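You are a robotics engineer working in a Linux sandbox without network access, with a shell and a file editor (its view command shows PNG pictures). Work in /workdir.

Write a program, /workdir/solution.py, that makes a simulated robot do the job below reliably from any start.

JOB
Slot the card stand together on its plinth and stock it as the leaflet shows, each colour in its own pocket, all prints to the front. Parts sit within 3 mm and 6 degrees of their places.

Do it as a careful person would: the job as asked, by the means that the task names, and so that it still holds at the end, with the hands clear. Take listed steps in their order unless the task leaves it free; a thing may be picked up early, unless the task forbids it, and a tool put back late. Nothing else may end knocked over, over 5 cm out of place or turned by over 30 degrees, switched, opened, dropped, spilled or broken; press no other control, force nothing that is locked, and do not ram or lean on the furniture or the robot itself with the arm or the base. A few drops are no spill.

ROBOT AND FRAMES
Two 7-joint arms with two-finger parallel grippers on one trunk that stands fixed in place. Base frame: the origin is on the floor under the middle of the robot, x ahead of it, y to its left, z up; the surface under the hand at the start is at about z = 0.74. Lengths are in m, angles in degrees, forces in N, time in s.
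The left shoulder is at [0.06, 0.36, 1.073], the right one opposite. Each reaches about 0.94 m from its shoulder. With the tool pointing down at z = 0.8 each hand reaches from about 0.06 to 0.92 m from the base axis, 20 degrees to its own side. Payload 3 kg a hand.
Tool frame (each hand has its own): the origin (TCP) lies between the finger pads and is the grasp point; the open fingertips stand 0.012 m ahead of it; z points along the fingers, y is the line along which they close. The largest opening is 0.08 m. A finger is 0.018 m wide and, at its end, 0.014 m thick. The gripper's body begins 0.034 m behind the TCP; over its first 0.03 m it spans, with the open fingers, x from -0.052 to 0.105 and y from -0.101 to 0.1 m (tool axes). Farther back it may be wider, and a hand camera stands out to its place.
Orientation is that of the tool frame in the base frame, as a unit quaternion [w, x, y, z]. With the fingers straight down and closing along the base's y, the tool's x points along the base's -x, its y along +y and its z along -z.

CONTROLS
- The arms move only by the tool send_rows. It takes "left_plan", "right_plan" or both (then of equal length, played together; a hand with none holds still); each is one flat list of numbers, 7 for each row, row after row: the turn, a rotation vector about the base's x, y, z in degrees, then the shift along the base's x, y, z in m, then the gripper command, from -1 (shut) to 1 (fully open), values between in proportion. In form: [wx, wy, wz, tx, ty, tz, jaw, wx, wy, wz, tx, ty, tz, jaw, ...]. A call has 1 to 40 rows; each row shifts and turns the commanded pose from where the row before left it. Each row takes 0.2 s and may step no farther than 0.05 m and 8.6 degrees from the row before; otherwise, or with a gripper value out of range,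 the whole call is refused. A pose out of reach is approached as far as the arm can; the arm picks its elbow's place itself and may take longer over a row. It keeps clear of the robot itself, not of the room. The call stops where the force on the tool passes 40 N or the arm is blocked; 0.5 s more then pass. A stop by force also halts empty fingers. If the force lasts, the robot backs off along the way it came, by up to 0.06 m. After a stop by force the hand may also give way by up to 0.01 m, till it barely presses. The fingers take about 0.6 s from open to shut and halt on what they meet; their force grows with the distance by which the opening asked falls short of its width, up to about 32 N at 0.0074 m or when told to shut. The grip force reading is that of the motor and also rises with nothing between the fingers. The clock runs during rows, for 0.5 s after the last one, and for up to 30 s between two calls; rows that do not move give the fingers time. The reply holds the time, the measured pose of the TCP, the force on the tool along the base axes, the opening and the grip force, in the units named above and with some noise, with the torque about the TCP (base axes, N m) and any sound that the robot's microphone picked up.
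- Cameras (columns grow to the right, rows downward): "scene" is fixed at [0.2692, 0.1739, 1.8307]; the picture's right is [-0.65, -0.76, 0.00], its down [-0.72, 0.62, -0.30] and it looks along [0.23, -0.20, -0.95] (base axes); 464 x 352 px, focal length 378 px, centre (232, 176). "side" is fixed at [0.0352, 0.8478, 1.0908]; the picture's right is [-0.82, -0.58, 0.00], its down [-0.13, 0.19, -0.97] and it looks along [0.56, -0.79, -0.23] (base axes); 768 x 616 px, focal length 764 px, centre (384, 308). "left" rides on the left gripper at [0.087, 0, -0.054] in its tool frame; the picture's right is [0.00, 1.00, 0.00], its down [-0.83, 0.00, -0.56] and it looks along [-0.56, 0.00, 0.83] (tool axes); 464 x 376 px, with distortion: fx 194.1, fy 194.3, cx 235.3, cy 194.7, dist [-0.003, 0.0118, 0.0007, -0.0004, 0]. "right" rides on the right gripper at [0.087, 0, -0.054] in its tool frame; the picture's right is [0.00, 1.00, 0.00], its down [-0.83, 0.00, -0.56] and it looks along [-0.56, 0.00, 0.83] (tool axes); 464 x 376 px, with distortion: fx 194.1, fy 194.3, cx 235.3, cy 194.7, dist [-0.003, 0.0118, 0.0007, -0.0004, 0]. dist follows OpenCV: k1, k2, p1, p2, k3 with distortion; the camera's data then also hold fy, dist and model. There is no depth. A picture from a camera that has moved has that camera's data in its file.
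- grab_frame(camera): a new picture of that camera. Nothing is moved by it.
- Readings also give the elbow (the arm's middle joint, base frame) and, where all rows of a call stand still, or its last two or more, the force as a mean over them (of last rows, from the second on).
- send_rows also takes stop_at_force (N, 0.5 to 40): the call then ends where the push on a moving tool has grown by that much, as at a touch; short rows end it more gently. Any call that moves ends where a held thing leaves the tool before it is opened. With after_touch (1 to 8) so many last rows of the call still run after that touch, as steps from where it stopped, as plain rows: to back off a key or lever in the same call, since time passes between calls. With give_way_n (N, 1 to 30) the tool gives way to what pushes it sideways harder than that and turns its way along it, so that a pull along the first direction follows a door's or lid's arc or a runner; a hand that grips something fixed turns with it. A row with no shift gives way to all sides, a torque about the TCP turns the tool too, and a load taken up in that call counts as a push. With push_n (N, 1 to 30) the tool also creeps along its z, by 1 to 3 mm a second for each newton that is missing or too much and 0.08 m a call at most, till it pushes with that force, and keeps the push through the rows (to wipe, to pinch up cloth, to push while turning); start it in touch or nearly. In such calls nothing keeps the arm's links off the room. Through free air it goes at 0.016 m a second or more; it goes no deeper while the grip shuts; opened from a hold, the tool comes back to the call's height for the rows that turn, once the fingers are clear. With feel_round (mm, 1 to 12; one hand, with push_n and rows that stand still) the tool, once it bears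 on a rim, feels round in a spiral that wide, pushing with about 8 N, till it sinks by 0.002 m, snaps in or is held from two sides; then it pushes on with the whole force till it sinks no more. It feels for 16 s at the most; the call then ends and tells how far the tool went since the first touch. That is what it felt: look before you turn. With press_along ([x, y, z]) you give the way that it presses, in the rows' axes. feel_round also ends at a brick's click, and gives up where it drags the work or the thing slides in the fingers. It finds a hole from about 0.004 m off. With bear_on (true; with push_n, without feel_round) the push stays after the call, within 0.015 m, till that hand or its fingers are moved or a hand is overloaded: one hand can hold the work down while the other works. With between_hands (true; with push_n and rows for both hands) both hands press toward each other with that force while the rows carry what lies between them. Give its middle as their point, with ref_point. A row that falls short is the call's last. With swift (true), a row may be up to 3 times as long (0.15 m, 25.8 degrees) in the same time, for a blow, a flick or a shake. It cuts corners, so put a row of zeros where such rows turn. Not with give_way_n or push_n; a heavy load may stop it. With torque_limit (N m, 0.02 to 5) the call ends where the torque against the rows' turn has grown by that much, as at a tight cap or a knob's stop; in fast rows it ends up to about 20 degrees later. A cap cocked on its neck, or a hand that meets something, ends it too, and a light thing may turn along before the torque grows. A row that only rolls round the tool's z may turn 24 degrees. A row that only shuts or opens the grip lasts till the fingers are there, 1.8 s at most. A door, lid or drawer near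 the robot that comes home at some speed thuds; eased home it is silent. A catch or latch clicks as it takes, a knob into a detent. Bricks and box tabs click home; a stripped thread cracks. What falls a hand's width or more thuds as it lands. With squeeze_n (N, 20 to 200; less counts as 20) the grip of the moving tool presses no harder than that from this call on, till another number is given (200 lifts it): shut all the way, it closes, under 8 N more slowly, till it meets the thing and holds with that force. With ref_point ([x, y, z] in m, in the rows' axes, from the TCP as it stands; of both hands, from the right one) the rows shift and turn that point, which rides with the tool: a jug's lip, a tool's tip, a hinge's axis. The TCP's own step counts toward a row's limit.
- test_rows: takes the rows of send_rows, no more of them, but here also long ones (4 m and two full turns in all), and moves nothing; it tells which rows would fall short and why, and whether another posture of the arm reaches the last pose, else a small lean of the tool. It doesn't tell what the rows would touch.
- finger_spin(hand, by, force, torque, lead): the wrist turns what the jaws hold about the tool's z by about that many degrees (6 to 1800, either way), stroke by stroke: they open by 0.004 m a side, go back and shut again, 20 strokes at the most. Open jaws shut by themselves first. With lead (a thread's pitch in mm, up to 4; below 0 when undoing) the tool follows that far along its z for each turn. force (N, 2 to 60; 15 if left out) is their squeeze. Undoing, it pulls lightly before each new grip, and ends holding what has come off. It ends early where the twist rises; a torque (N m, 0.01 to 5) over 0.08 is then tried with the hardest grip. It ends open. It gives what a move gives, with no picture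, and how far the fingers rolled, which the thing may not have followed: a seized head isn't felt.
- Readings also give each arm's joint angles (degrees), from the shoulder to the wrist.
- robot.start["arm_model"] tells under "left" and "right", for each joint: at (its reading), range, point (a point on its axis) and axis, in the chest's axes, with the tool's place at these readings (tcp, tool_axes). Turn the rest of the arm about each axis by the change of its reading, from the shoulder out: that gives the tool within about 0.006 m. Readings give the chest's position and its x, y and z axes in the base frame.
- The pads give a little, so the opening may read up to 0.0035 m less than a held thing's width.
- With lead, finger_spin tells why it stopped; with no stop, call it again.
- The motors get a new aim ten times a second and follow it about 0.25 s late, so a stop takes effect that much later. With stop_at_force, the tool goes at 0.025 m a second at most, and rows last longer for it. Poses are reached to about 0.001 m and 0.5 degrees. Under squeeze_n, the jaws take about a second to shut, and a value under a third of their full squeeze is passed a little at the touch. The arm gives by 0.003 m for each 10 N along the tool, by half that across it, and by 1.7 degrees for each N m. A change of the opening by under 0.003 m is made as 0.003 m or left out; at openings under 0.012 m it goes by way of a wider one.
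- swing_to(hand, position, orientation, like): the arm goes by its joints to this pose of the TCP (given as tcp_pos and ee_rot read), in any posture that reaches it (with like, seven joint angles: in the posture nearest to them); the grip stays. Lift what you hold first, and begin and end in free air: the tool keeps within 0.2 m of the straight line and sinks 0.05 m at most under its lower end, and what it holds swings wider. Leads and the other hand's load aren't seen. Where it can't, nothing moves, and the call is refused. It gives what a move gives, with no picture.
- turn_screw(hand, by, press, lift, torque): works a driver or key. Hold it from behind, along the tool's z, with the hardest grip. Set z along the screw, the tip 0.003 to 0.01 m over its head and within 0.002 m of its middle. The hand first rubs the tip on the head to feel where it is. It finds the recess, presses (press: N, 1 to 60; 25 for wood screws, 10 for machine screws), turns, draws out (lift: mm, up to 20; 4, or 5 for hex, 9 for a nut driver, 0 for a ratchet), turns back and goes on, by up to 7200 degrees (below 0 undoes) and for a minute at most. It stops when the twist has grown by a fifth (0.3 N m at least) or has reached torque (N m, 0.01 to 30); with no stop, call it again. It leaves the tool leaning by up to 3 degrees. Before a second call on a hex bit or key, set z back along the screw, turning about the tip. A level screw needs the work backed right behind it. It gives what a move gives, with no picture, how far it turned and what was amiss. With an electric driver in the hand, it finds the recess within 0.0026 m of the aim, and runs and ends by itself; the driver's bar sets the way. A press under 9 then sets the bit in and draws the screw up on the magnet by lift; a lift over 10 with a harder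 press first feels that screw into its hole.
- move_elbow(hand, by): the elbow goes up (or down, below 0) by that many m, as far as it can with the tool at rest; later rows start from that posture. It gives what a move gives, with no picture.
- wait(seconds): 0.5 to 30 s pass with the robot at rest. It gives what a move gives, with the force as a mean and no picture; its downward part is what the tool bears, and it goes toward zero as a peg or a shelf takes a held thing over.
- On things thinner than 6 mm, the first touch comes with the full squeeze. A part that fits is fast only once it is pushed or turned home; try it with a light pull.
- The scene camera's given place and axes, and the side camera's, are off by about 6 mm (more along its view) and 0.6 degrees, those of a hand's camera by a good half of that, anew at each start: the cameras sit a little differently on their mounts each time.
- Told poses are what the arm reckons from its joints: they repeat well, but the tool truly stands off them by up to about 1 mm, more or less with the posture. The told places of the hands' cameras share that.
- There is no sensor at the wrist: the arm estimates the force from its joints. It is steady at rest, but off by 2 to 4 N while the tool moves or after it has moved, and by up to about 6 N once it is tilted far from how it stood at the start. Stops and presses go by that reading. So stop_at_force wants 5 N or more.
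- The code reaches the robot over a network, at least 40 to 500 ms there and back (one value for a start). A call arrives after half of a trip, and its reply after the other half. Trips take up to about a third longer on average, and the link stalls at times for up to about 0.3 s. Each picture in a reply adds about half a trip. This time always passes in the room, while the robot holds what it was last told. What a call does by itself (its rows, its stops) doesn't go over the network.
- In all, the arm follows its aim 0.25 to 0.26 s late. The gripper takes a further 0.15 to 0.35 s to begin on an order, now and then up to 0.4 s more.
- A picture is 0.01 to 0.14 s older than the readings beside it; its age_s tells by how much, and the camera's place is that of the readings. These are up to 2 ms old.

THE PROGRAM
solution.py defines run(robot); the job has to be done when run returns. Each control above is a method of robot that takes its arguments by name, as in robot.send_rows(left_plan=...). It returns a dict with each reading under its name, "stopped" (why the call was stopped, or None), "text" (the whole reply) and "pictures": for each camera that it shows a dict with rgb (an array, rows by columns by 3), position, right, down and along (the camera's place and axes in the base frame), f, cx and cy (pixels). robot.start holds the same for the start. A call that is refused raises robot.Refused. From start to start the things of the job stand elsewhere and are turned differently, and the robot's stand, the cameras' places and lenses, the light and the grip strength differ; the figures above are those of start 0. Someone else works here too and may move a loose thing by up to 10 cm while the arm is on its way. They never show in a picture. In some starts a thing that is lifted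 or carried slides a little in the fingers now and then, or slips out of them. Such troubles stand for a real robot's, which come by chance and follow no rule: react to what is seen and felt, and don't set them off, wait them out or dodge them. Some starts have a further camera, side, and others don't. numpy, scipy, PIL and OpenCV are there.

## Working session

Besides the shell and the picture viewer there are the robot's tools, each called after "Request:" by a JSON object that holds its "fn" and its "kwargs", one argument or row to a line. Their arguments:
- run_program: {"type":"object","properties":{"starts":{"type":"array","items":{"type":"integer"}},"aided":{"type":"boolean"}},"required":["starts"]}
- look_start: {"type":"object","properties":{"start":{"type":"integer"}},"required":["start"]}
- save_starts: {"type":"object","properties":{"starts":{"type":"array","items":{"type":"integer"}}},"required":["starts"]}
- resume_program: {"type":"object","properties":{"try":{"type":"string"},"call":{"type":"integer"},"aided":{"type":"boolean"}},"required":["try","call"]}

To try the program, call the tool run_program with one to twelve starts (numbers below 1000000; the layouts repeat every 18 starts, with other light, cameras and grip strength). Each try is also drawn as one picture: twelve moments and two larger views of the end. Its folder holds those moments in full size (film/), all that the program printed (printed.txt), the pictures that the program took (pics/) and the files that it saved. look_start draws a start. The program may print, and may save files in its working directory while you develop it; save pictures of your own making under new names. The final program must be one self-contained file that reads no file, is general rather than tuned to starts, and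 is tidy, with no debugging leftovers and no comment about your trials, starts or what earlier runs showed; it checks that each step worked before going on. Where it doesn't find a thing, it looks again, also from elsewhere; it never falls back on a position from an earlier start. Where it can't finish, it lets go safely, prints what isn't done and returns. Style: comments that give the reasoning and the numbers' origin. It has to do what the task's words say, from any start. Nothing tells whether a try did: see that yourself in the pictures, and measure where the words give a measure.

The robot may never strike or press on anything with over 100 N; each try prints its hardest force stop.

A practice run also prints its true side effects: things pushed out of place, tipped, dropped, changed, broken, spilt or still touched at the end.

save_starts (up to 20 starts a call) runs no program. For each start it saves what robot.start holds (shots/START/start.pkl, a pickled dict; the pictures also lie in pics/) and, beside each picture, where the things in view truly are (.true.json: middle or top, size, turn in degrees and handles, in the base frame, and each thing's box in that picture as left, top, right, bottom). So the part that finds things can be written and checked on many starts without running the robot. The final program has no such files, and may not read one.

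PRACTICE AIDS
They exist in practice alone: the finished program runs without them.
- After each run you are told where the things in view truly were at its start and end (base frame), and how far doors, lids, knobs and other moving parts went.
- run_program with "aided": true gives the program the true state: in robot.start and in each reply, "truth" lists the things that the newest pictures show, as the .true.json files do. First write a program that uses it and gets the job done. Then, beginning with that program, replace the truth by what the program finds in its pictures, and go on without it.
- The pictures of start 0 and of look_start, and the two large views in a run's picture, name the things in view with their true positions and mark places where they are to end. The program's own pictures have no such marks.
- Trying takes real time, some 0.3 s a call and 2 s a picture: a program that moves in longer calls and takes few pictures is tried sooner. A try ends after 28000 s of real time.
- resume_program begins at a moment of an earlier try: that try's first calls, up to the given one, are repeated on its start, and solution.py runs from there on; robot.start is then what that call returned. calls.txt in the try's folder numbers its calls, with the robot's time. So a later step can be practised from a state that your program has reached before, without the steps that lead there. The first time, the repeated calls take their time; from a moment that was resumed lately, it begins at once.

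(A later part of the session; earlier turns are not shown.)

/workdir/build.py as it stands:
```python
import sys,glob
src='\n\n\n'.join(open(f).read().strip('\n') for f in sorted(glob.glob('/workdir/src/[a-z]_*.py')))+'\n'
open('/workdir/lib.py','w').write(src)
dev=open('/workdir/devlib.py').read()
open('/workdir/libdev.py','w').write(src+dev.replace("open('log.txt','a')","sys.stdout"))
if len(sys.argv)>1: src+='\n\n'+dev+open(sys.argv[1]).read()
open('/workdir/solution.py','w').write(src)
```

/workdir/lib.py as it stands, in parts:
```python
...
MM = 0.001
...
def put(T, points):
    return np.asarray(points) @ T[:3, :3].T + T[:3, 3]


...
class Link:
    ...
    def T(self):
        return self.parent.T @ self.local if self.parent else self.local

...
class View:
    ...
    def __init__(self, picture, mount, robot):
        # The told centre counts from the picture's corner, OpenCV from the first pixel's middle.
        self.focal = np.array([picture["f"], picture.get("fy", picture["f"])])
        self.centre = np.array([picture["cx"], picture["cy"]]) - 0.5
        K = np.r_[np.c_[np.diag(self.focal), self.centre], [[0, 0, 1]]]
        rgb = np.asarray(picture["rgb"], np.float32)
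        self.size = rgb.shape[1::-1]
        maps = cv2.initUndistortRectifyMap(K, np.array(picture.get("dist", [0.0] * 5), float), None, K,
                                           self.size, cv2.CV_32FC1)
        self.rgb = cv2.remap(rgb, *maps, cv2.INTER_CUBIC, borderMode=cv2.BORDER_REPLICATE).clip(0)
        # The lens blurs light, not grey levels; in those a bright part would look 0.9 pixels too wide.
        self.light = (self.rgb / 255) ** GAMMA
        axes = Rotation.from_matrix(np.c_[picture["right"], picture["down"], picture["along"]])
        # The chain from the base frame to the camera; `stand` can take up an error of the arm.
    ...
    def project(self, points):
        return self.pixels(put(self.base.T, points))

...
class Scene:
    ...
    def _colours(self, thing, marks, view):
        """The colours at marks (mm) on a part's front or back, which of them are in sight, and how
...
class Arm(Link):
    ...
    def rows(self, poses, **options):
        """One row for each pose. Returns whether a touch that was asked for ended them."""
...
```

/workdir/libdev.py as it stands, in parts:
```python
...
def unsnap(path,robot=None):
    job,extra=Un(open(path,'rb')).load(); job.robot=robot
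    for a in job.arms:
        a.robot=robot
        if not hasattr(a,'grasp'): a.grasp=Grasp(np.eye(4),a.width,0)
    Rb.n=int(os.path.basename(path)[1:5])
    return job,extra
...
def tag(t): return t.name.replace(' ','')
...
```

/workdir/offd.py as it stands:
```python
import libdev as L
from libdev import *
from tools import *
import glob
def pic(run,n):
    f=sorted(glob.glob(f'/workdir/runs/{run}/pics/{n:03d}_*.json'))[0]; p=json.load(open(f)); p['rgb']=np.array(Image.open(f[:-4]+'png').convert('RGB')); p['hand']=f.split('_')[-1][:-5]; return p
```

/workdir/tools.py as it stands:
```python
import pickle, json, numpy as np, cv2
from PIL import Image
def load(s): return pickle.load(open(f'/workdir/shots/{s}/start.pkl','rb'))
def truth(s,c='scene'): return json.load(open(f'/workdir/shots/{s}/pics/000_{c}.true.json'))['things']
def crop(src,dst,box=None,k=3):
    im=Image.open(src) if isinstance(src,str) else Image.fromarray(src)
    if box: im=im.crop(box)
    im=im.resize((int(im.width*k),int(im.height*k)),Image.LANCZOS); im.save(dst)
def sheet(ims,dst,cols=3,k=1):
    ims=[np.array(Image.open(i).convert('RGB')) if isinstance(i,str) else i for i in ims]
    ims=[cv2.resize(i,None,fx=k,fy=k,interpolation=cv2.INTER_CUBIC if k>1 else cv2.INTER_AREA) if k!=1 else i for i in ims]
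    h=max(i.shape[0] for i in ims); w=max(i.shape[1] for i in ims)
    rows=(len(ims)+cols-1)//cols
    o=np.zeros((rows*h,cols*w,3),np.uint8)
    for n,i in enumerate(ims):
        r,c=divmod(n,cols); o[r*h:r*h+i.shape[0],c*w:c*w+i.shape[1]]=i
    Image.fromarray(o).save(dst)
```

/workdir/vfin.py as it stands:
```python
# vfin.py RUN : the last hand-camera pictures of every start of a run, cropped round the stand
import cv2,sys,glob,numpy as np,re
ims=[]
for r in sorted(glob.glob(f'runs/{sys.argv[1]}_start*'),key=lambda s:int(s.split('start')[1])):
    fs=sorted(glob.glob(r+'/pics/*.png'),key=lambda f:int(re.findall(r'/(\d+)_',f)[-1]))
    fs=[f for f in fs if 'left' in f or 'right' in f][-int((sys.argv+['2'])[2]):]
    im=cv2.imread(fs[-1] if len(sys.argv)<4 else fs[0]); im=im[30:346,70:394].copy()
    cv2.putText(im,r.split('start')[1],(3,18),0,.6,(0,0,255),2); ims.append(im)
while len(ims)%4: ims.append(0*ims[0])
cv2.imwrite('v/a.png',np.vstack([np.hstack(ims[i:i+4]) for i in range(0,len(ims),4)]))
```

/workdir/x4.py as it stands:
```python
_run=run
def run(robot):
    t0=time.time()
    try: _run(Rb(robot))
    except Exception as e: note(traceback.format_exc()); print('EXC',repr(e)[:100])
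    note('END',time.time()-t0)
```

Request:
{"fn": "run_program", "kwargs": {
  "starts": [168,169,170,171,172,173,174,175,176,177,178,179]
}}

```text
start 168: the program ran to its end; ended at 1189 s after 652 calls; force stops 0; side effects: none; picture: runs/062_start168/film.png
truly, at the start (base frame, m): card stand plinth middle [0.571, 0.018, 0.748], turned -87.0 degrees; price sign middle [0.414, 0.271, 0.77], turned -74.0 degrees; low cross board middle [0.457, 0.283, 0.777], turned -74.0 degrees; cross board middle [0.5, 0.296, 0.792], turned -74.0 degrees; cross board middle [0.544, 0.308, 0.792], turned -74.0 degrees; tall cross board middle [0.587, 0.321, 0.797], turned -74.0 degrees; stepped cheek middle [0.63, 0.333, 0.802], turned -74.0 degrees; stepped cheek middle [0.673, 0.346, 0.802], turned -74.0 degrees; pocket shelf middle [0.395, -0.26, 0.778], turned -90.0 degrees; pocket shelf middle [0.454, -0.26, 0.778], turned -90.0 degrees; pocket shelf middle [0.513, -0.26, 0.778], turned -90.0 degrees; note card pack middle [0.746, -0.39, 0.79], turned 136.0 degrees; note card pack middle [0.766, -0.283, 0.79], turned 149.0 degrees; note card pack middle [0.572, -0.316, 0.798], turned -90.0 degrees; note card pack middle [0.724, -0.161, 0.796], turned -163.0 degrees; note card pack middle [0.628, -0.204, 0.798], turned -90.0 degrees
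truly, at the end (base frame, m): card stand plinth middle [0.571, 0.018, 0.748], turned -87.0 degrees; price sign middle [0.497, 0.013, 0.767], turned -87.0 degrees; low cross board middle [0.528, 0.015, 0.787], turned -87.0 degrees; cross board middle [0.564, 0.017, 0.802], turned -87.0 degrees; cross board middle [0.6, 0.019, 0.832], turned -87.0 degrees; tall cross board middle [0.636, 0.021, 0.867], turned -87.0 degrees; stepped cheek middle [0.586, -0.052, 0.799], turned 3.0 degrees; stepped cheek middle [0.578, 0.088, 0.799], turned 3.0 degrees; pocket shelf middle [0.547, 0.017, 0.812], turned 93.0 degrees; pocket shelf middle [0.618, 0.021, 0.872], turned -87.0 degrees; pocket shelf middle [0.582, 0.019, 0.842], turned -87.0 degrees; note card pack middle [0.544, 0.059, 0.837], turned -87.0 degrees; note card pack middle [0.549, -0.028, 0.837], turned -86.0 degrees; note card pack middle [0.579, 0.062, 0.867], turned -87.0 degrees; note card pack middle [0.584, -0.027, 0.867], turned -87.0 degrees; note card pack middle [0.616, 0.065, 0.897], turned -87.0 degrees

start 169: the program ran to its end; ended at 1220 s after 670 calls; force stops 0; side effects: none; picture: runs/062_start169/film.png
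truly, at the start (base frame, m): card stand plinth middle [0.458, -0.002, 0.748], turned -102.0 degrees; price sign middle [0.315, 0.293, 0.77], turned -76.0 degrees; low cross board middle [0.358, 0.304, 0.777], turned -76.0 degrees; cross board middle [0.402, 0.314, 0.792], turned -76.0 degrees; cross board middle [0.446, 0.325, 0.792], turned -76.0 degrees; tall cross board middle [0.489, 0.336, 0.797], turned -76.0 degrees; stepped cheek middle [0.533, 0.347, 0.802], turned -76.0 degrees; stepped cheek middle [0.577, 0.357, 0.802], turned -76.0 degrees; pocket shelf middle [0.295, -0.31, 0.778], turned -90.0 degrees; pocket shelf middle [0.354, -0.31, 0.778], turned -90.0 degrees; pocket shelf middle [0.413, -0.31, 0.778], turned -90.0 degrees; note card pack middle [0.539, -0.397, 0.798], turned 96.0 degrees; note card pack middle [0.587, -0.335, 0.798], turned -81.0 degrees; note card pack middle [0.472, -0.366, 0.798], turned -90.0 degrees; note card pack middle [0.738, -0.367, 0.79], turned 32.0 degrees; note card pack middle [0.528, -0.254, 0.798], turned -90.0 degrees
truly, at the end (base frame, m): card stand plinth middle [0.457, -0.003, 0.748], turned -102.0 degrees; price sign middle [0.385, 0.013, 0.767], turned -102.0 degrees; low cross board middle [0.416, 0.007, 0.787], turned -102.0 degrees; cross board middle [0.451, -0.001, 0.802], turned -102.0 degrees; cross board middle [0.486, -0.009, 0.832], turned -102.0 degrees; tall cross board middle [0.521, -0.017, 0.867], turned -102.0 degrees; stepped cheek middle [0.453, -0.074, 0.799], turned -12.0 degrees; stepped cheek middle [0.483, 0.063, 0.799], turned -12.0 degrees; pocket shelf middle [0.468, -0.005, 0.842], turned 78.0 degrees; pocket shelf middle [0.503, -0.013, 0.872], turned 77.0 degrees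; pocket shelf middle [0.434, 0.003, 0.812], turned -102.0 degrees; note card pack middle [0.442, 0.044, 0.837], turned -102.0 degrees; note card pack middle [0.424, -0.041, 0.837], turned -102.0 degrees; note card pack middle [0.478, 0.037, 0.867], turned -102.0 degrees; note card pack middle [0.459, -0.047, 0.867], turned -101.0 degrees; note card pack middle [0.513, 0.03, 0.897], turned -103.0 degrees

start 170: the program ran to its end; ended at 1534 s after 754 calls; force stops 0; side effects: none; picture: runs/062_start170/film.png
truly, at the start (base frame, m): card stand plinth middle [0.457, 0.035, 0.748], turned -95.0 degrees; price sign middle [0.324, 0.374, 0.77], turned -91.0 degrees; low cross board middle [0.369, 0.373, 0.777], turned -91.0 degrees; cross board middle [0.414, 0.372, 0.792], turned -91.0 degrees; cross board middle [0.459, 0.371, 0.792], turned -91.0 degrees; tall cross board middle [0.504, 0.369, 0.797], turned -91.0 degrees; stepped cheek middle [0.549, 0.368, 0.802], turned -91.0 degrees; stepped cheek middle [0.594, 0.367, 0.802], turned -91.0 degrees; pocket shelf middle [0.288, -0.308, 0.778], turned -89.0 degrees; pocket shelf middle [0.354, -0.26, 0.778], turned -90.0 degrees; pocket shelf middle [0.417, -0.24, 0.778], turned -79.0 degrees; note card pack middle [0.547, -0.447, 0.79], turned -71.0 degrees; note card pack middle [0.67, -0.212, 0.752], turned 98.0 degrees; note card pack middle [0.472, -0.316, 0.798], turned -90.0 degrees; note card pack middle [0.551, -0.111, 0.79], turned 180.0 degrees; note card pack middle [0.528, -0.204, 0.798], turned -90.0 degrees
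truly, at the end (base frame, m): card stand plinth middle [0.458, 0.034, 0.748], turned -95.0 degrees; price sign middle [0.384, 0.04, 0.767], turned -95.0 degrees; low cross board middle [0.415, 0.038, 0.787], turned -94.0 degrees; cross board middle [0.451, 0.035, 0.802], turned 85.0 degrees; cross board middle [0.487, 0.032, 0.832], turned 85.0 degrees; tall cross board middle [0.523, 0.029, 0.867], turned 85.0 degrees; stepped cheek middle [0.464, -0.037, 0.799], turned -5.0 degrees; stepped cheek middle [0.475, 0.103, 0.799], turned -5.0 degrees; pocket shelf middle [0.433, 0.036, 0.812], turned 86.0 degrees; pocket shelf middle [0.505, 0.03, 0.872], turned 85.0 degrees; pocket shelf middle [0.469, 0.033, 0.842], turned -94.0 degrees; note card pack middle [0.437, 0.08, 0.837], turned -96.0 degrees; note card pack middle [0.431, -0.007, 0.837], turned -96.0 degrees; note card pack middle [0.473, 0.077, 0.867], turned -97.0 degrees; note card pack middle [0.466, -0.012, 0.867], turned -95.0 degrees; note card pack middle [0.509, 0.074, 0.897], turned -96.0 degrees

start 171: the program ran to its end; ended at 1513 s after 661 calls; force stops 0; side effects: none; picture: runs/062_start171/film.png
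truly, at the start (base frame, m): card stand plinth middle [0.514, 0.102, 0.748], turned -87.0 degrees; price sign middle [0.358, 0.397, 0.77], turned -99.0 degrees; low cross board middle [0.403, 0.39, 0.777], turned -99.0 degrees; cross board middle [0.447, 0.383, 0.792], turned -99.0 degrees; cross board middle [0.492, 0.376, 0.792], turned -99.0 degrees; tall cross board middle [0.536, 0.369, 0.797], turned -99.0 degrees; stepped cheek middle [0.581, 0.362, 0.802], turned -99.0 degrees; stepped cheek middle [0.625, 0.356, 0.802], turned -99.0 degrees; pocket shelf middle [0.329, -0.284, 0.778], turned 105.0 degrees; pocket shelf middle [0.404, -0.26, 0.778], turned -90.0 degrees; pocket shelf middle [0.463, -0.26, 0.778], turned -90.0 degrees; note card pack middle [0.552, -0.443, 0.79], turned -148.0 degrees; note card pack middle [0.642, -0.18, 0.798], turned 139.0 degrees; note card pack middle [0.522, -0.316, 0.798], turned -90.0 degrees; note card pack middle [0.653, -0.297, 0.798], turned 14.0 degrees; note card pack middle [0.578, -0.204, 0.798], turned -90.0 degrees
truly, at the end (base frame, m): card stand plinth middle [0.514, 0.102, 0.748], turned -88.0 degrees; price sign middle [0.44, 0.098, 0.767], turned -87.0 degrees; low cross board middle [0.472, 0.1, 0.787], turned 93.0 degrees; cross board middle [0.508, 0.101, 0.802], turned 93.0 degrees; cross board middle [0.544, 0.103, 0.832], turned 93.0 degrees; tall cross board middle [0.58, 0.104, 0.867], turned 92.0 degrees; stepped cheek middle [0.529, 0.032, 0.799], turned 2.0 degrees; stepped cheek middle [0.522, 0.172, 0.799], turned 2.0 degrees; pocket shelf middle [0.489, 0.1, 0.812], turned -87.0 degrees; pocket shelf middle [0.562, 0.103, 0.872], turned -88.0 degrees; pocket shelf middle [0.526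, 0.101, 0.842], turned -87.0 degrees; note card pack middle [0.487, 0.144, 0.837], turned -88.0 degrees; note card pack middle [0.491, 0.056, 0.837], turned -88.0 degrees; note card pack middle [0.523, 0.144, 0.867], turned -86.0 degrees; note card pack middle [0.527, 0.057, 0.867], turned 92.0 degrees; note card pack middle [0.56, 0.147, 0.897], turned -88.0 degrees

start 172: the program ran to its end; ended at 1575 s after 728 calls; force stops 0; side effects: none; picture: runs/062_start172/film.png
truly, at the start (base frame, m): card stand plinth middle [0.508, 0.081, 0.748], turned -93.0 degrees; price sign middle [0.382, 0.449, 0.77], turned -100.0 degrees; low cross board middle [0.427, 0.441, 0.777], turned -100.0 degrees; cross board middle [0.471, 0.434, 0.792], turned -100.0 degrees; cross board middle [0.515, 0.426, 0.792], turned -100.0 degrees; tall cross board middle [0.56, 0.419, 0.797], turned -100.0 degrees; stepped cheek middle [0.604, 0.411, 0.802], turned -100.0 degrees; stepped cheek middle [0.648, 0.404, 0.802], turned -100.0 degrees; pocket shelf middle [0.319, -0.251, 0.777], turned -106.0 degrees; pocket shelf middle [0.404, -0.21, 0.778], turned -90.0 degrees; pocket shelf middle [0.463, -0.21, 0.778], turned -90.0 degrees; note card pack middle [0.579, -0.221, 0.798], turned -107.0 degrees; note card pack middle [0.619, -0.06, 0.79], turned 4.0 degrees; note card pack middle [0.522, -0.266, 0.798], turned -90.0 degrees; note card pack middle [0.704, -0.221, 0.756], turned 142.0 degrees; note card pack middle [0.592, -0.132, 0.798], turned -153.0 degrees
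truly, at the end (base frame, m): card stand plinth middle [0.509, 0.08, 0.748], turned -93.0 degrees; price sign middle [0.435, 0.084, 0.767], turned -92.0 degrees; low cross board middle [0.467, 0.082, 0.787], turned -93.0 degrees; cross board middle [0.503, 0.081, 0.802], turned -93.0 degrees; cross board middle [0.538, 0.079, 0.832], turned -93.0 degrees; tall cross board middle [0.575, 0.077, 0.867], turned -93.0 degrees; stepped cheek middle [0.517, 0.01, 0.799], turned -3.0 degrees; stepped cheek middle [0.524, 0.15, 0.799], turned -3.0 degrees; pocket shelf middle [0.485, 0.081, 0.812], turned 87.0 degrees; pocket shelf middle [0.556, 0.079, 0.872], turned 87.0 degrees; pocket shelf middle [0.52, 0.08, 0.842], turned -92.0 degrees; note card pack middle [0.486, 0.126, 0.837], turned -93.0 degrees; note card pack middle [0.482, 0.038, 0.837], turned -93.0 degrees; note card pack middle [0.522, 0.124, 0.867], turned -92.0 degrees; note card pack middle [0.518, 0.035, 0.867], turned -92.0 degrees; note card pack middle [0.559, 0.121, 0.897], turned -93.0 degrees

start 173: the program ran to its end; ended at 1324 s after 715 calls; force stops 0; side effects: none; picture: runs/062_start173/film.png
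truly, at the start (base frame, m): card stand plinth middle [0.508, 0.077, 0.748], turned -92.0 degrees; price sign middle [0.371, 0.397, 0.77], turned -105.0 degrees; low cross board middle [0.415, 0.385, 0.777], turned -105.0 degrees; cross board middle [0.458, 0.374, 0.792], turned -105.0 degrees; cross board middle [0.502, 0.362, 0.792], turned -105.0 degrees; tall cross board middle [0.545, 0.35, 0.797], turned -105.0 degrees; stepped cheek middle [0.589, 0.339, 0.802], turned -105.0 degrees; stepped cheek middle [0.632, 0.327, 0.802], turned -105.0 degrees; pocket shelf middle [0.345, -0.21, 0.778], turned -90.0 degrees; pocket shelf middle [0.404, -0.21, 0.778], turned -90.0 degrees; pocket shelf middle [0.463, -0.21, 0.778], turned -90.0 degrees; note card pack middle [0.555, -0.375, 0.765], turned -55.0 degrees; note card pack middle [0.641, -0.176, 0.798], turned 122.0 degrees; note card pack middle [0.457, -0.4, 0.752], turned 163.0 degrees; note card pack middle [0.77, -0.279, 0.79], turned -70.0 degrees; note card pack middle [0.578, -0.154, 0.798], turned -90.0 degrees
truly, at the end (base frame, m): card stand plinth middle [0.508, 0.077, 0.748], turned -92.0 degrees; price sign middle [0.433, 0.08, 0.767], turned -92.0 degrees; low cross board middle [0.465, 0.079, 0.787], turned 88.0 degrees; cross board middle [0.501, 0.078, 0.802], turned -92.0 degrees; cross board middle [0.537, 0.077, 0.832], turned -92.0 degrees; tall cross board middle [0.573, 0.075, 0.867], turned -92.0 degrees; stepped cheek middle [0.517, 0.007, 0.799], turned -2.0 degrees; stepped cheek middle [0.521, 0.147, 0.799], turned -2.0 degrees; pocket shelf middle [0.519, 0.078, 0.842], turned 88.0 degrees; pocket shelf middle [0.555, 0.077, 0.872], turned -92.0 degrees; pocket shelf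 middle [0.483, 0.079, 0.812], turned -92.0 degrees; note card pack middle [0.484, 0.123, 0.837], turned -92.0 degrees; note card pack middle [0.482, 0.034, 0.837], turned -93.0 degrees; note card pack middle [0.52, 0.121, 0.867], turned -91.0 degrees; note card pack middle [0.518, 0.033, 0.867], turned -92.0 degrees; note card pack middle [0.556, 0.12, 0.897], turned -91.0 degrees

start 174: the program ran to its end; ended at 1115 s after 649 calls; force stops 0; side effects: none; picture: runs/062_start174/film.png
truly, at the start (base frame, m): card stand plinth middle [0.57, -0.022, 0.748], turned -84.0 degrees; price sign middle [0.435, 0.31, 0.77], turned -100.0 degrees; low cross board middle [0.479, 0.302, 0.777], turned -100.0 degrees; cross board middle [0.523, 0.294, 0.792], turned -100.0 degrees; cross board middle [0.568, 0.286, 0.792], turned -100.0 degrees; tall cross board middle [0.612, 0.278, 0.797], turned -100.0 degrees; stepped cheek middle [0.656, 0.27, 0.802], turned -100.0 degrees; stepped cheek middle [0.7, 0.263, 0.802], turned -100.0 degrees; pocket shelf middle [0.395, -0.31, 0.778], turned -90.0 degrees; pocket shelf middle [0.454, -0.31, 0.778], turned -90.0 degrees; pocket shelf middle [0.513, -0.31, 0.778], turned -90.0 degrees; note card pack middle [0.669, -0.458, 0.79], turned -157.0 degrees; note card pack middle [0.739, -0.328, 0.79], turned -100.0 degrees; note card pack middle [0.558, -0.473, 0.79], turned -146.0 degrees; note card pack middle [0.648, -0.355, 0.798], turned -131.0 degrees; note card pack middle [0.615, -0.132, 0.764], turned 7.0 degrees
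truly, at the end (base frame, m): card stand plinth middle [0.57, -0.022, 0.748], turned -84.0 degrees; price sign middle [0.496, -0.03, 0.767], turned -84.0 degrees; low cross board middle [0.527, -0.026, 0.787], turned -84.0 degrees; cross board middle [0.563, -0.022, 0.802], turned -84.0 degrees; cross board middle [0.599, -0.019, 0.832], turned -84.0 degrees; tall cross board middle [0.635, -0.015, 0.867], turned -84.0 degrees; stepped cheek middle [0.589, -0.09, 0.799], turned 6.0 degrees; stepped cheek middle [0.573, 0.049, 0.799], turned 6.0 degrees; pocket shelf middle [0.546, -0.024, 0.812], turned 96.0 degrees; pocket shelf middle [0.617, -0.016, 0.872], turned -84.0 degrees; pocket shelf middle [0.581, -0.02, 0.842], turned -84.0 degrees; note card pack middle [0.54, 0.019, 0.837], turned -84.0 degrees; note card pack middle [0.551, -0.068, 0.837], turned -83.0 degrees; note card pack middle [0.576, 0.023, 0.867], turned -84.0 degrees; note card pack middle [0.585, -0.064, 0.867], turned -84.0 degrees; note card pack middle [0.613, 0.026, 0.897], turned -84.0 degrees

start 175: the program ran to its end; ended at 1365 s after 702 calls; force stops 0; side effects: none; picture: runs/062_start175/film.png
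truly, at the start (base frame, m): card stand plinth middle [0.516, 0.065, 0.748], turned -90.0 degrees; price sign middle [0.387, 0.319, 0.77], turned -77.0 degrees; low cross board middle [0.431, 0.329, 0.777], turned -77.0 degrees; cross board middle [0.475, 0.339, 0.792], turned -77.0 degrees; cross board middle [0.519, 0.349, 0.792], turned -77.0 degrees; tall cross board middle [0.563, 0.359, 0.797], turned -77.0 degrees; stepped cheek middle [0.607, 0.369, 0.802], turned -77.0 degrees; stepped cheek middle [0.65, 0.378, 0.802], turned -77.0 degrees; pocket shelf middle [0.304, -0.164, 0.774], turned -97.0 degrees; pocket shelf middle [0.404, -0.21, 0.778], turned -90.0 degrees; pocket shelf middle [0.463, -0.21, 0.778], turned -90.0 degrees; note card pack middle [0.598, -0.399, 0.752], turned -133.0 degrees; note card pack middle [0.701, -0.143, 0.768], turned -89.0 degrees; note card pack middle [0.522, -0.266, 0.798], turned -90.0 degrees; note card pack middle [0.733, -0.25, 0.79], turned 60.0 degrees; note card pack middle [0.578, -0.154, 0.798], turned -90.0 degrees
truly, at the end (base frame, m): card stand plinth middle [0.516, 0.065, 0.748], turned -90.0 degrees; price sign middle [0.442, 0.065, 0.767], turned -90.0 degrees; low cross board middle [0.473, 0.065, 0.787], turned -90.0 degrees; cross board middle [0.509, 0.065, 0.802], turned -90.0 degrees; cross board middle [0.545, 0.065, 0.832], turned -90.0 degrees; tall cross board middle [0.581, 0.065, 0.867], turned -90.0 degrees; stepped cheek middle [0.527, -0.005, 0.799], turned 0.0 degrees; stepped cheek middle [0.527, 0.135, 0.799], turned 0.0 degrees; pocket shelf middle [0.563, 0.065, 0.872], turned 90.0 degrees; pocket shelf middle [0.527, 0.065, 0.842], turned 90.0 degrees; pocket shelf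 middle [0.491, 0.064, 0.812], turned -90.0 degrees; note card pack middle [0.49, 0.109, 0.837], turned -90.0 degrees; note card pack middle [0.49, 0.022, 0.837], turned -89.0 degrees; note card pack middle [0.526, 0.108, 0.867], turned -89.0 degrees; note card pack middle [0.527, 0.021, 0.867], turned -89.0 degrees; note card pack middle [0.563, 0.109, 0.897], turned -89.0 degrees

start 176: the program ran to its end; ended at 1320 s after 690 calls; force stops 0; side effects: none; picture: runs/062_start176/film.png
truly, at the start (base frame, m): card stand plinth middle [0.602, 0.127, 0.748], turned -89.0 degrees; price sign middle [0.461, 0.448, 0.77], turned -105.0 degrees; low cross board middle [0.504, 0.437, 0.777], turned -105.0 degrees; cross board middle [0.548, 0.425, 0.792], turned -105.0 degrees; cross board middle [0.591, 0.413, 0.792], turned -105.0 degrees; tall cross board middle [0.635, 0.401, 0.797], turned -105.0 degrees; stepped cheek middle [0.678, 0.389, 0.802], turned -105.0 degrees; stepped cheek middle [0.721, 0.377, 0.802], turned -105.0 degrees; pocket shelf middle [0.445, -0.21, 0.778], turned -90.0 degrees; pocket shelf middle [0.496, -0.255, 0.778], turned 88.0 degrees; pocket shelf middle [0.563, -0.21, 0.778], turned -90.0 degrees; note card pack middle [0.678, -0.266, 0.798], turned -90.0 degrees; note card pack middle [0.753, -0.095, 0.798], turned -170.0 degrees; note card pack middle [0.622, -0.266, 0.798], turned -90.0 degrees; note card pack middle [0.75, -0.223, 0.798], turned 110.0 degrees; note card pack middle [0.678, -0.154, 0.798], turned -90.0 degrees
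truly, at the end (base frame, m): card stand plinth middle [0.601, 0.126, 0.748], turned -89.0 degrees; price sign middle [0.527, 0.124, 0.767], turned -89.0 degrees; low cross board middle [0.559, 0.125, 0.787], turned -89.0 degrees; cross board middle [0.595, 0.126, 0.802], turned 91.0 degrees; cross board middle [0.631, 0.127, 0.832], turned 91.0 degrees; tall cross board middle [0.667, 0.128, 0.867], turned -89.0 degrees; stepped cheek middle [0.614, 0.056, 0.799], turned 1.0 degrees; stepped cheek middle [0.611, 0.197, 0.799], turned 1.0 degrees; pocket shelf middle [0.612, 0.127, 0.842], turned 91.0 degrees; pocket shelf middle [0.649, 0.128, 0.872], turned -89.0 degrees; pocket shelf middle [0.577, 0.126, 0.812], turned -89.0 degrees; note card pack middle [0.576, 0.17, 0.837], turned -89.0 degrees; note card pack middle [0.578, 0.081, 0.837], turned -89.0 degrees; note card pack middle [0.612, 0.171, 0.867], turned -88.0 degrees; note card pack middle [0.615, 0.082, 0.867], turned -90.0 degrees; note card pack middle [0.648, 0.172, 0.897], turned -89.0 degrees

start 177: the program ran to its end; ended at 1163 s after 660 calls; force stops 0; side effects: none; picture: runs/062_start177/film.png
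truly, at the start (base frame, m): card stand plinth middle [0.5, -0.017, 0.748], turned -106.0 degrees; price sign middle [0.38, 0.258, 0.77], turned -92.0 degrees; low cross board middle [0.425, 0.256, 0.777], turned -92.0 degrees; cross board middle [0.47, 0.254, 0.792], turned -92.0 degrees; cross board middle [0.515, 0.252, 0.792], turned -92.0 degrees; tall cross board middle [0.56, 0.25, 0.797], turned -92.0 degrees; stepped cheek middle [0.605, 0.248, 0.802], turned -92.0 degrees; stepped cheek middle [0.65, 0.246, 0.802], turned -92.0 degrees; pocket shelf middle [0.345, -0.31, 0.778], turned -90.0 degrees; pocket shelf middle [0.404, -0.31, 0.778], turned -90.0 degrees; pocket shelf middle [0.463, -0.31, 0.778], turned -90.0 degrees; note card pack middle [0.578, -0.366, 0.798], turned -90.0 degrees; note card pack middle [0.65, -0.219, 0.798], turned -47.0 degrees; note card pack middle [0.522, -0.366, 0.798], turned -90.0 degrees; note card pack middle [0.725, -0.383, 0.752], turned -127.0 degrees; note card pack middle [0.578, -0.254, 0.798], turned -90.0 degrees
truly, at the end (base frame, m): card stand plinth middle [0.5, -0.017, 0.748], turned -106.0 degrees; price sign middle [0.429, 0.003, 0.767], turned -106.0 degrees; low cross board middle [0.459, -0.006, 0.787], turned -106.0 degrees; cross board middle [0.493, -0.015, 0.802], turned -106.0 degrees; cross board middle [0.528, -0.025, 0.832], turned -106.0 degrees; tall cross board middle [0.563, -0.035, 0.867], turned -106.0 degrees; stepped cheek middle [0.492, -0.088, 0.799], turned -16.0 degrees; stepped cheek middle [0.53, 0.047, 0.799], turned -16.0 degrees; pocket shelf middle [0.477, -0.011, 0.812], turned 74.0 degrees; pocket shelf middle [0.545, -0.029, 0.872], turned 74.0 degrees; pocket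 shelf middle [0.511, -0.02, 0.842], turned -106.0 degrees; note card pack middle [0.488, 0.032, 0.837], turned -106.0 degrees; note card pack middle [0.465, -0.052, 0.837], turned -106.0 degrees; note card pack middle [0.523, 0.022, 0.867], turned -107.0 degrees; note card pack middle [0.499, -0.063, 0.867], turned -107.0 degrees; note card pack middle [0.557, 0.012, 0.897], turned -107.0 degrees

start 178: the program ran to its end; ended at 1175 s after 649 calls; force stops 0; side effects: none; picture: runs/062_start178/film.png
truly, at the start (base frame, m): card stand plinth middle [0.468, -0.022, 0.748], turned -87.0 degrees; price sign middle [0.31, 0.227, 0.77], turned -75.0 degrees; low cross board middle [0.353, 0.239, 0.777], turned -75.0 degrees; cross board middle [0.397, 0.25, 0.792], turned -75.0 degrees; cross board middle [0.44, 0.262, 0.792], turned -75.0 degrees; tall cross board middle [0.484, 0.273, 0.797], turned -75.0 degrees; stepped cheek middle [0.527, 0.285, 0.802], turned -75.0 degrees; stepped cheek middle [0.571, 0.296, 0.802], turned -75.0 degrees; pocket shelf middle [0.276, -0.261, 0.778], turned -106.0 degrees; pocket shelf middle [0.349, -0.305, 0.778], turned -92.0 degrees; pocket shelf middle [0.418, -0.359, 0.778], turned -88.0 degrees; note card pack middle [0.543, -0.391, 0.798], turned -30.0 degrees; note card pack middle [0.593, -0.31, 0.798], turned 3.0 degrees; note card pack middle [0.467, -0.457, 0.795], turned -102.0 degrees; note card pack middle [0.698, -0.323, 0.79], turned 22.0 degrees; note card pack middle [0.54, -0.221, 0.798], turned 142.0 degrees
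truly, at the end (base frame, m): card stand plinth middle [0.469, -0.022, 0.748], turned -87.0 degrees; price sign middle [0.395, -0.025, 0.767], turned -87.0 degrees; low cross board middle [0.427, -0.024, 0.787], turned -87.0 degrees; cross board middle [0.463, -0.023, 0.802], turned -87.0 degrees; cross board middle [0.499, -0.021, 0.832], turned -88.0 degrees; tall cross board middle [0.535, -0.019, 0.867], turned -88.0 degrees; stepped cheek middle [0.484, -0.092, 0.799], turned 3.0 degrees; stepped cheek middle [0.478, 0.048, 0.799], turned 3.0 degrees; pocket shelf middle [0.517, -0.02, 0.872], turned 92.0 degrees; pocket shelf middle [0.481, -0.022, 0.842], turned 93.0 degrees; pocket shelf middle [0.445, -0.023, 0.812], turned -87.0 degrees; note card pack middle [0.443, 0.02, 0.837], turned -87.0 degrees; note card pack middle [0.447, -0.067, 0.837], turned -88.0 degrees; note card pack middle [0.479, 0.021, 0.867], turned -87.0 degrees; note card pack middle [0.482, -0.066, 0.867], turned -87.0 degrees; note card pack middle [0.515, 0.022, 0.897], turned -88.0 degrees

start 179: the program ran to its end; ended at 1548 s after 795 calls; force stops 0; side effects: none; picture: runs/062_start179/film.png
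truly, at the start (base frame, m): card stand plinth middle [0.469, -0.024, 0.748], turned -96.0 degrees; price sign middle [0.308, 0.271, 0.77], turned -89.0 degrees; low cross board middle [0.353, 0.272, 0.777], turned -89.0 degrees; cross board middle [0.398, 0.273, 0.792], turned -89.0 degrees; cross board middle [0.443, 0.274, 0.792], turned -89.0 degrees; tall cross board middle [0.488, 0.275, 0.797], turned -89.0 degrees; stepped cheek middle [0.533, 0.276, 0.802], turned -89.0 degrees; stepped cheek middle [0.578, 0.276, 0.802], turned -89.0 degrees; pocket shelf middle [0.295, -0.31, 0.778], turned -90.0 degrees; pocket shelf middle [0.354, -0.31, 0.778], turned -90.0 degrees; pocket shelf middle [0.413, -0.31, 0.778], turned -90.0 degrees; note card pack middle [0.616, -0.508, 0.752], turned 178.0 degrees; note card pack middle [0.712, -0.327, 0.79], turned 69.0 degrees; note card pack middle [0.472, -0.366, 0.798], turned -90.0 degrees; note card pack middle [0.634, -0.376, 0.795], turned 16.0 degrees; note card pack middle [0.528, -0.254, 0.798], turned -90.0 degrees
truly, at the end (base frame, m): card stand plinth middle [0.468, -0.024, 0.748], turned -96.0 degrees; price sign middle [0.394, -0.017, 0.767], turned -96.0 degrees; low cross board middle [0.426, -0.02, 0.787], turned -96.0 degrees; cross board middle [0.462, -0.023, 0.802], turned -96.0 degrees; cross board middle [0.497, -0.027, 0.832], turned -96.0 degrees; tall cross board middle [0.533, -0.03, 0.867], turned -96.0 degrees; stepped cheek middle [0.473, -0.095, 0.799], turned -6.0 degrees; stepped cheek middle [0.487, 0.044, 0.799], turned -6.0 degrees; pocket shelf middle [0.479, -0.026, 0.842], turned -96.0 degrees; pocket shelf middle [0.515, -0.029, 0.872], turned 84.0 degrees; pocket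 shelf middle [0.444, -0.022, 0.812], turned -96.0 degrees; note card pack middle [0.448, 0.022, 0.837], turned -97.0 degrees; note card pack middle [0.44, -0.066, 0.837], turned -97.0 degrees; note card pack middle [0.483, 0.019, 0.867], turned -97.0 degrees; note card pack middle [0.475, -0.069, 0.867], turned -97.0 degrees; note card pack middle [0.52, 0.016, 0.897], turned -97.0 degrees
```

```bash
cd /workdir && for d in runs/062_*; do echo $d $(cat $d/printed.txt | head -c 300) "slips:" $(grep -c "left the tool" $d/calls.txt); done; python vfin.py 062; ls runs/062_start171; head -5 runs/062_start171/calls.txt | cut -c1-250
```

```text
runs/062_start168 slips: 0
runs/062_start169 slips: 0
runs/062_start170 slips: 0
runs/062_start171 slips: 0
runs/062_start172 slips: 0
runs/062_start173 slips: 0
runs/062_start174 slips: 0
runs/062_start175 slips: 0
runs/062_start176 slips: 0
runs/062_start177 slips: 0
runs/062_start178 slips: 0
runs/062_start179 slips: 0
calls.txt
film
film.png
pics
printed.txt
solution.py
1 1.5 s send_rows
2 4.8 s swing_to
3 6.4 s send_rows
4 8.1 s send_rows
5 10.0 s swing_to
```

View /workdir/v/a.png

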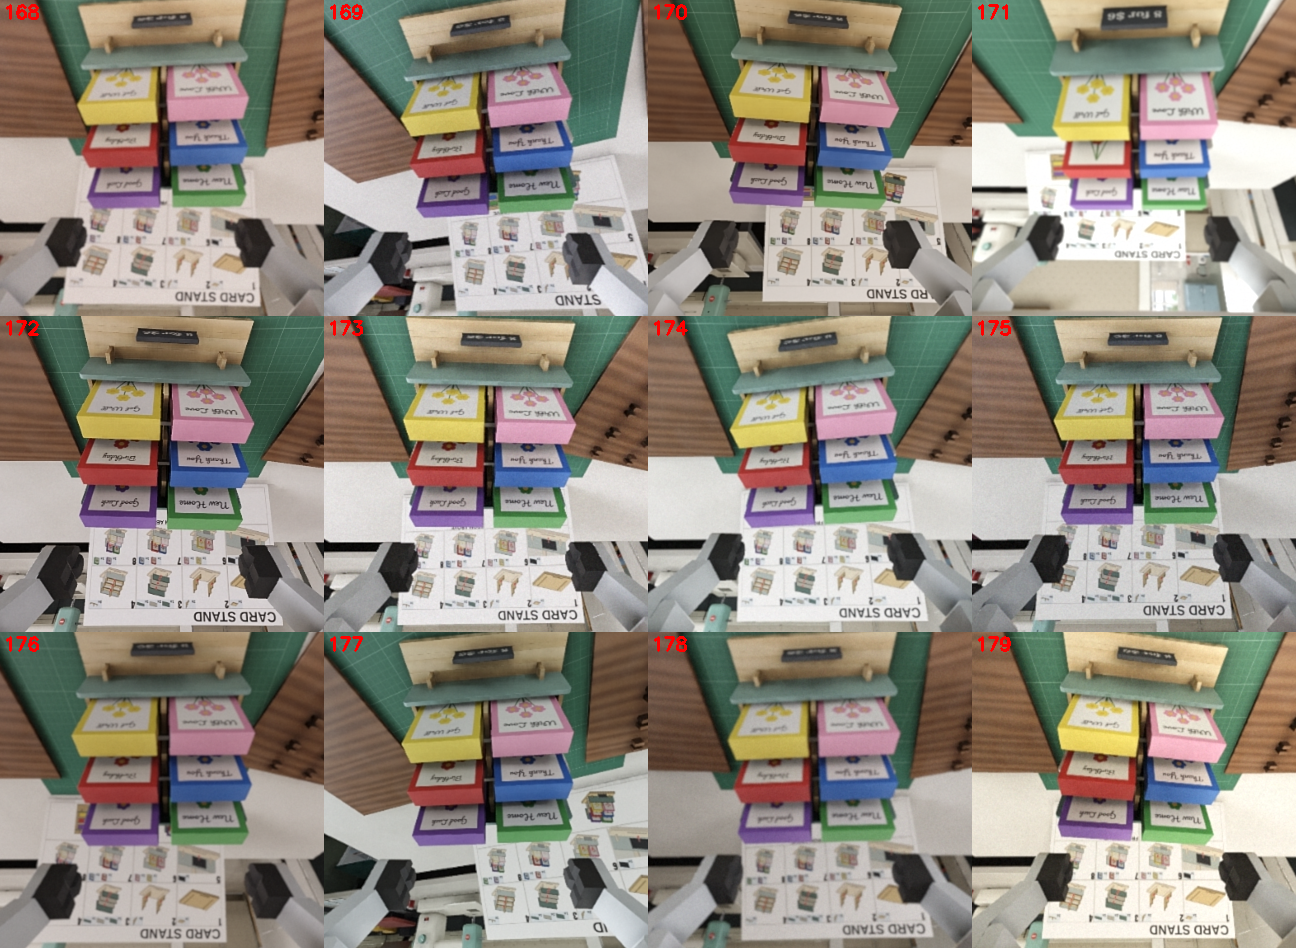

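```bash
cd /workdir; cat t132.py; grep -n "read_print\|_writing\|_label" devlib.py; python build.py x4.py; ls runs/062_start171/pics | wc -l
```

```text
from offd import *
import sys
L.note=lambda *a:None
ims=[]
for a in sys.argv[1:]:
    run,call=a.split(':')
    f=[x for x in sorted(glob.glob(f'runs/{run}/s{int(call):04d}_i_*.pkl'))][0]
    J,V=unsnap(f); S=J.scene; t=next(x for x in S.things if tag(x)==f.split('_i_')[1][:-4]); row=[]
    for v in V[:4]:
        c=v.project(t.T[:3,3]).round().astype(int); im=cv2.getRectSubPix(np.clip(v.rgb,0,255).astype(np.uint8),(170,170),tuple(map(float,c)))
        row.append(cv2.resize(im,None,fx=2,fy=2,interpolation=cv2.INTER_CUBIC))
        print(a,'label',round(S._label(t,[v],12.2),3),round(S._label(t,[v],-12.2),3))
    while len(row)<4: row.append(0*row[0])
    ims.append(np.hstack(row))
Image.fromarray(np.vstack(ims)).save('v/a.png')
101:wrap(Scene,'_writing',after=lambda s,r,p,V,z:note('    writing',p.name,z,round(r,2)))
119:wrap(Watch,'read_label',after=lambda s,V,p,*a:note('  LABEL',p.name,p.read,len(V),p.T[2,2].round(1)))
420
```

Request:
{"fn": "run_program", "kwargs": {
  "starts": [171]
}}

```text
start 171: the program ran to its end; ended at 1549 s after 682 calls; force stops 0; side effects: none; picture: runs/063_start171/film.png
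truly, at the start (base frame, m): card stand plinth middle [0.514, 0.102, 0.748], turned -87.0 degrees; price sign middle [0.358, 0.397, 0.77], turned -99.0 degrees; low cross board middle [0.403, 0.39, 0.777], turned -99.0 degrees; cross board middle [0.447, 0.383, 0.792], turned -99.0 degrees; cross board middle [0.492, 0.376, 0.792], turned -99.0 degrees; tall cross board middle [0.536, 0.369, 0.797], turned -99.0 degrees; stepped cheek middle [0.581, 0.362, 0.802], turned -99.0 degrees; stepped cheek middle [0.625, 0.356, 0.802], turned -99.0 degrees; pocket shelf middle [0.329, -0.284, 0.778], turned 105.0 degrees; pocket shelf middle [0.404, -0.26, 0.778], turned -90.0 degrees; pocket shelf middle [0.463, -0.26, 0.778], turned -90.0 degrees; note card pack middle [0.552, -0.443, 0.79], turned -148.0 degrees; note card pack middle [0.642, -0.18, 0.798], turned 139.0 degrees; note card pack middle [0.522, -0.316, 0.798], turned -90.0 degrees; note card pack middle [0.653, -0.297, 0.798], turned 14.0 degrees; note card pack middle [0.578, -0.204, 0.798], turned -90.0 degrees
truly, at the end (base frame, m): card stand plinth middle [0.514, 0.102, 0.748], turned -87.0 degrees; price sign middle [0.44, 0.098, 0.767], turned -87.0 degrees; low cross board middle [0.471, 0.1, 0.787], turned 93.0 degrees; cross board middle [0.507, 0.101, 0.802], turned 93.0 degrees; cross board middle [0.543, 0.103, 0.832], turned 93.0 degrees; tall cross board middle [0.579, 0.105, 0.867], turned 93.0 degrees; stepped cheek middle [0.528, 0.032, 0.799], turned 3.0 degrees; stepped cheek middle [0.522, 0.172, 0.799], turned 3.0 degrees; pocket shelf middle [0.488, 0.1, 0.812], turned -87.0 degrees; pocket shelf middle [0.56, 0.104, 0.872], turned 93.0 degrees; pocket shelf middle [0.525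, 0.101, 0.842], turned -87.0 degrees; note card pack middle [0.487, 0.145, 0.837], turned -87.0 degrees; note card pack middle [0.491, 0.056, 0.837], turned -88.0 degrees; note card pack middle [0.522, 0.144, 0.867], turned -86.0 degrees; note card pack middle [0.526, 0.058, 0.867], turned 93.0 degrees; note card pack middle [0.559, 0.147, 0.897], turned -87.0 degrees
```

```bash
cd /workdir; cp final_e40.py solution.py; grep -E "writing|LABEL|TROUBLE|ADVANCE .* pack|SETDOWN" runs/063_start171/log.txt | cut -c1-130 | awk '{printf "%s | ", $0} END{print ""}' | sed 's/  */ /g' | fold -w 4000; ls runs/063_start171/*red*
```

```text
[420] ADVANCE yellow pack | [426] writing yellow pack 1 0.05 | [426] writing yellow pack -1 0.05 | [428] writing yellow pack 1 0.24 | [428] writing yellow pack -1 -0.02 | [428] LABEL yellow pack True 1 1.0 | [456] writing yellow pack 1 0.05 | [456] writing yellow pack -1 0.05 | [456] LABEL yellow pack True 0 1.0 | [456] ADVANCE pink pack | [463] writing pink pack 1 0.05 | [463] writing pink pack -1 0.05 | [465] writing pink pack 1 0.19 | [465] writing pink pack -1 -0.02 | [465] LABEL pink pack True 1 1.0 | [492] writing pink pack 1 0.05 | [492] writing pink pack -1 0.05 | [492] LABEL pink pack True 0 1.0 | [492] ADVANCE blue pack | [500] writing blue pack 1 0.12 | [500] writing blue pack -1 0.05 | [500] LABEL blue pack True 0 1.0 | [528] writing blue pack 1 0.05 | [528] writing blue pack -1 0.05 | [528] LABEL blue pack True 0 1.0 | [528] ADVANCE red pack | [535] writing red pack 1 0.0 | [535] writing red pack -1 0.05 | [535] LABEL red pack True 0 -1.0 | [542] SETDOWN red pack [ 0.4 -0.22 0.79] [-1. 0. 0.] | [550] ADVANCE red pack | [557] writing red pack 1 0.05 | [557] writing red pack -1 0.17 | [557] LABEL red pack True 0 -0.0 | [564] SETDOWN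 red pack [ 0.67 -0.07 0.79] [0. 0. 1.] | [572] ADVANCE red pack | [577] writing red pack 1 0.0 | [577] writing red pack -1 0.12 | [577] LABEL red pack True 0 1.0 | [603] writing red pack 1 0.05 | [603] writing red pack -1 0.05 | [603] LABEL red pack True 0 1.0 | [603] ADVANCE green pack | [609] writing green pack 1 0.05 | [609] writing green pack -1 0.05 | [611] writing green pack 1 0.16 | [611] writing green pack -1 -0.05 | [611] LABEL green pack True 1 1.0 | [638] writing green pack 1 0.05 | [638] writing green pack -1 0.05 | [638] LABEL green pack True 0 1.0 | [638] ADVANCE purple pack | [645] writing purple pack 1 0.12 | [645] writing purple pack -1 0.05 | [645] LABEL purple pack True 0 1.0 | [670] writing purple pack 1 0.05 | [670] writing purple pack -1 0.05 | [670] LABEL purple pack True 0 1.0 | [680] writing pink pack 1 0.18 | [680] writing pink pack -1 0.05 | [680] writing yellow pack 1 0.2 | [680] writing yellow pack -1 0.05 | [680] writing blue pack 1 0.21 | [680] writing blue pack -1 0.05 | [680] writing red pack 1 -0.02 | [680] writing red pack -1 0.05 | [680] writing green pack 1 0.13 | [680] writing green pack -1 0.05 | [680] writing purple pack 1 0.23 | [680] writing purple pack -1 0.05 | 
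runs/063_start171/s0528_adv_redpack.pkl
runs/063_start171/s0535_i_redpack.pkl
runs/063_start171/s0550_adv_redpack.pkl
runs/063_start171/s0557_i_redpack.pkl
runs/063_start171/s0572_adv_redpack.pkl
runs/063_start171/s0577_i_redpack.pkl
runs/063_start171/s0593_m_redpack.pkl
runs/063_start171/s0597_m_redpack.pkl
runs/063_start171/s0603_m_redpack.pkl
```

```bash
cd /workdir && cat > t139.py <<'E'
from offd import *
import sys
L.note=lambda *a:None
ims=[]
for a in sys.argv[1:]:
    run,call=a.split(':')
    f=[x for x in sorted(glob.glob(f'runs/{run}/s{int(call):04d}_i_*.pkl'))][0]
    J,V=unsnap(f); S=J.scene; t=next(x for x in S.things if tag(x)==f.split('_i_')[1][:-4]); row=[]
    for v in V[:3]:
        c=v.project(t.T[:3,3]).round().astype(int); im=cv2.getRectSubPix(np.clip(v.rgb,0,255).astype(np.uint8),(140,140),tuple(map(float,c)))
        im=cv2.resize(im,None,fx=3,fy=3,interpolation=cv2.INTER_CUBIC); out=[]
        for end in (1,-1):
            marks = [[x, -12.2, end * z] for z in (25.5, 32.5, 35, 40.5) for x in np.r_[-18:-8:1.5, 9:19:1.5]]
            col,seen,sh=S._colours(t,marks,v); rows=col.reshape(4,-1).mean(1)
            out.append((end,round(seen.mean(),2),round(sh,2),rows.round(),round(1-rows[1:3].sum()/rows[::3].sum(),2)))
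            for p in (v.project(put(t.T,np.array(marks)*MM))-c+70)*3: cv2.circle(im,tuple(p.round().astype(int)),1,(0,0,255) if end>0 else (0,255,0),-1)
        print(a,out); row.append(im)
    while len(row)<3: row.append(0*row[0])
    ims.append(np.hstack(row))
Image.fromarray(np.vstack(ims)).save('v/a.png')
E
python t139.py 063_start171:535 063_start171:557 063_start171:577 2>&1 | sed 's/np.float64//g;s/np.float32//g;s/array//g'
```

```text
063_start171:535 [(1, (1.0), (0.0), ([113., 111., 111., 106.]), (-0.02)), (-1, (1.0), (0.0), ([115., 116., 116., 116.]), (-0.0))]
063_start171:535 [(1, (1.0), (0.53), ([257., 257., 257., 255.]), (-0.0)), (-1, (1.0), (0.83), ([257., 257., 257., 257.]), (0.0))]
063_start171:557 [(1, (1.0), (0.5), ([179., 179., 180., 163.]), (-0.05)), (-1, (1.0), (0.71), ([177., 142., 150., 176.]), (0.17))]
063_start171:557 [(1, (1.0), (0.0), ([149., 150., 151., 153.]), (0.0)), (-1, (1.0), (0.0), ([144., 144., 144., 144.]), (-0.0))]
063_start171:577 [(1, (1.0), (0.0), ([145., 147., 153., 167.]), (0.04)), (-1, (1.0), (0.0), ([125., 125., 125., 124.]), (-0.01))]
063_start171:577 [(1, (1.0), (1.0), ([200., 202., 202., 204.]), (0.0)), (-1, (1.0), (0.63), ([168., 127., 124., 117.]), (0.12))]
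```

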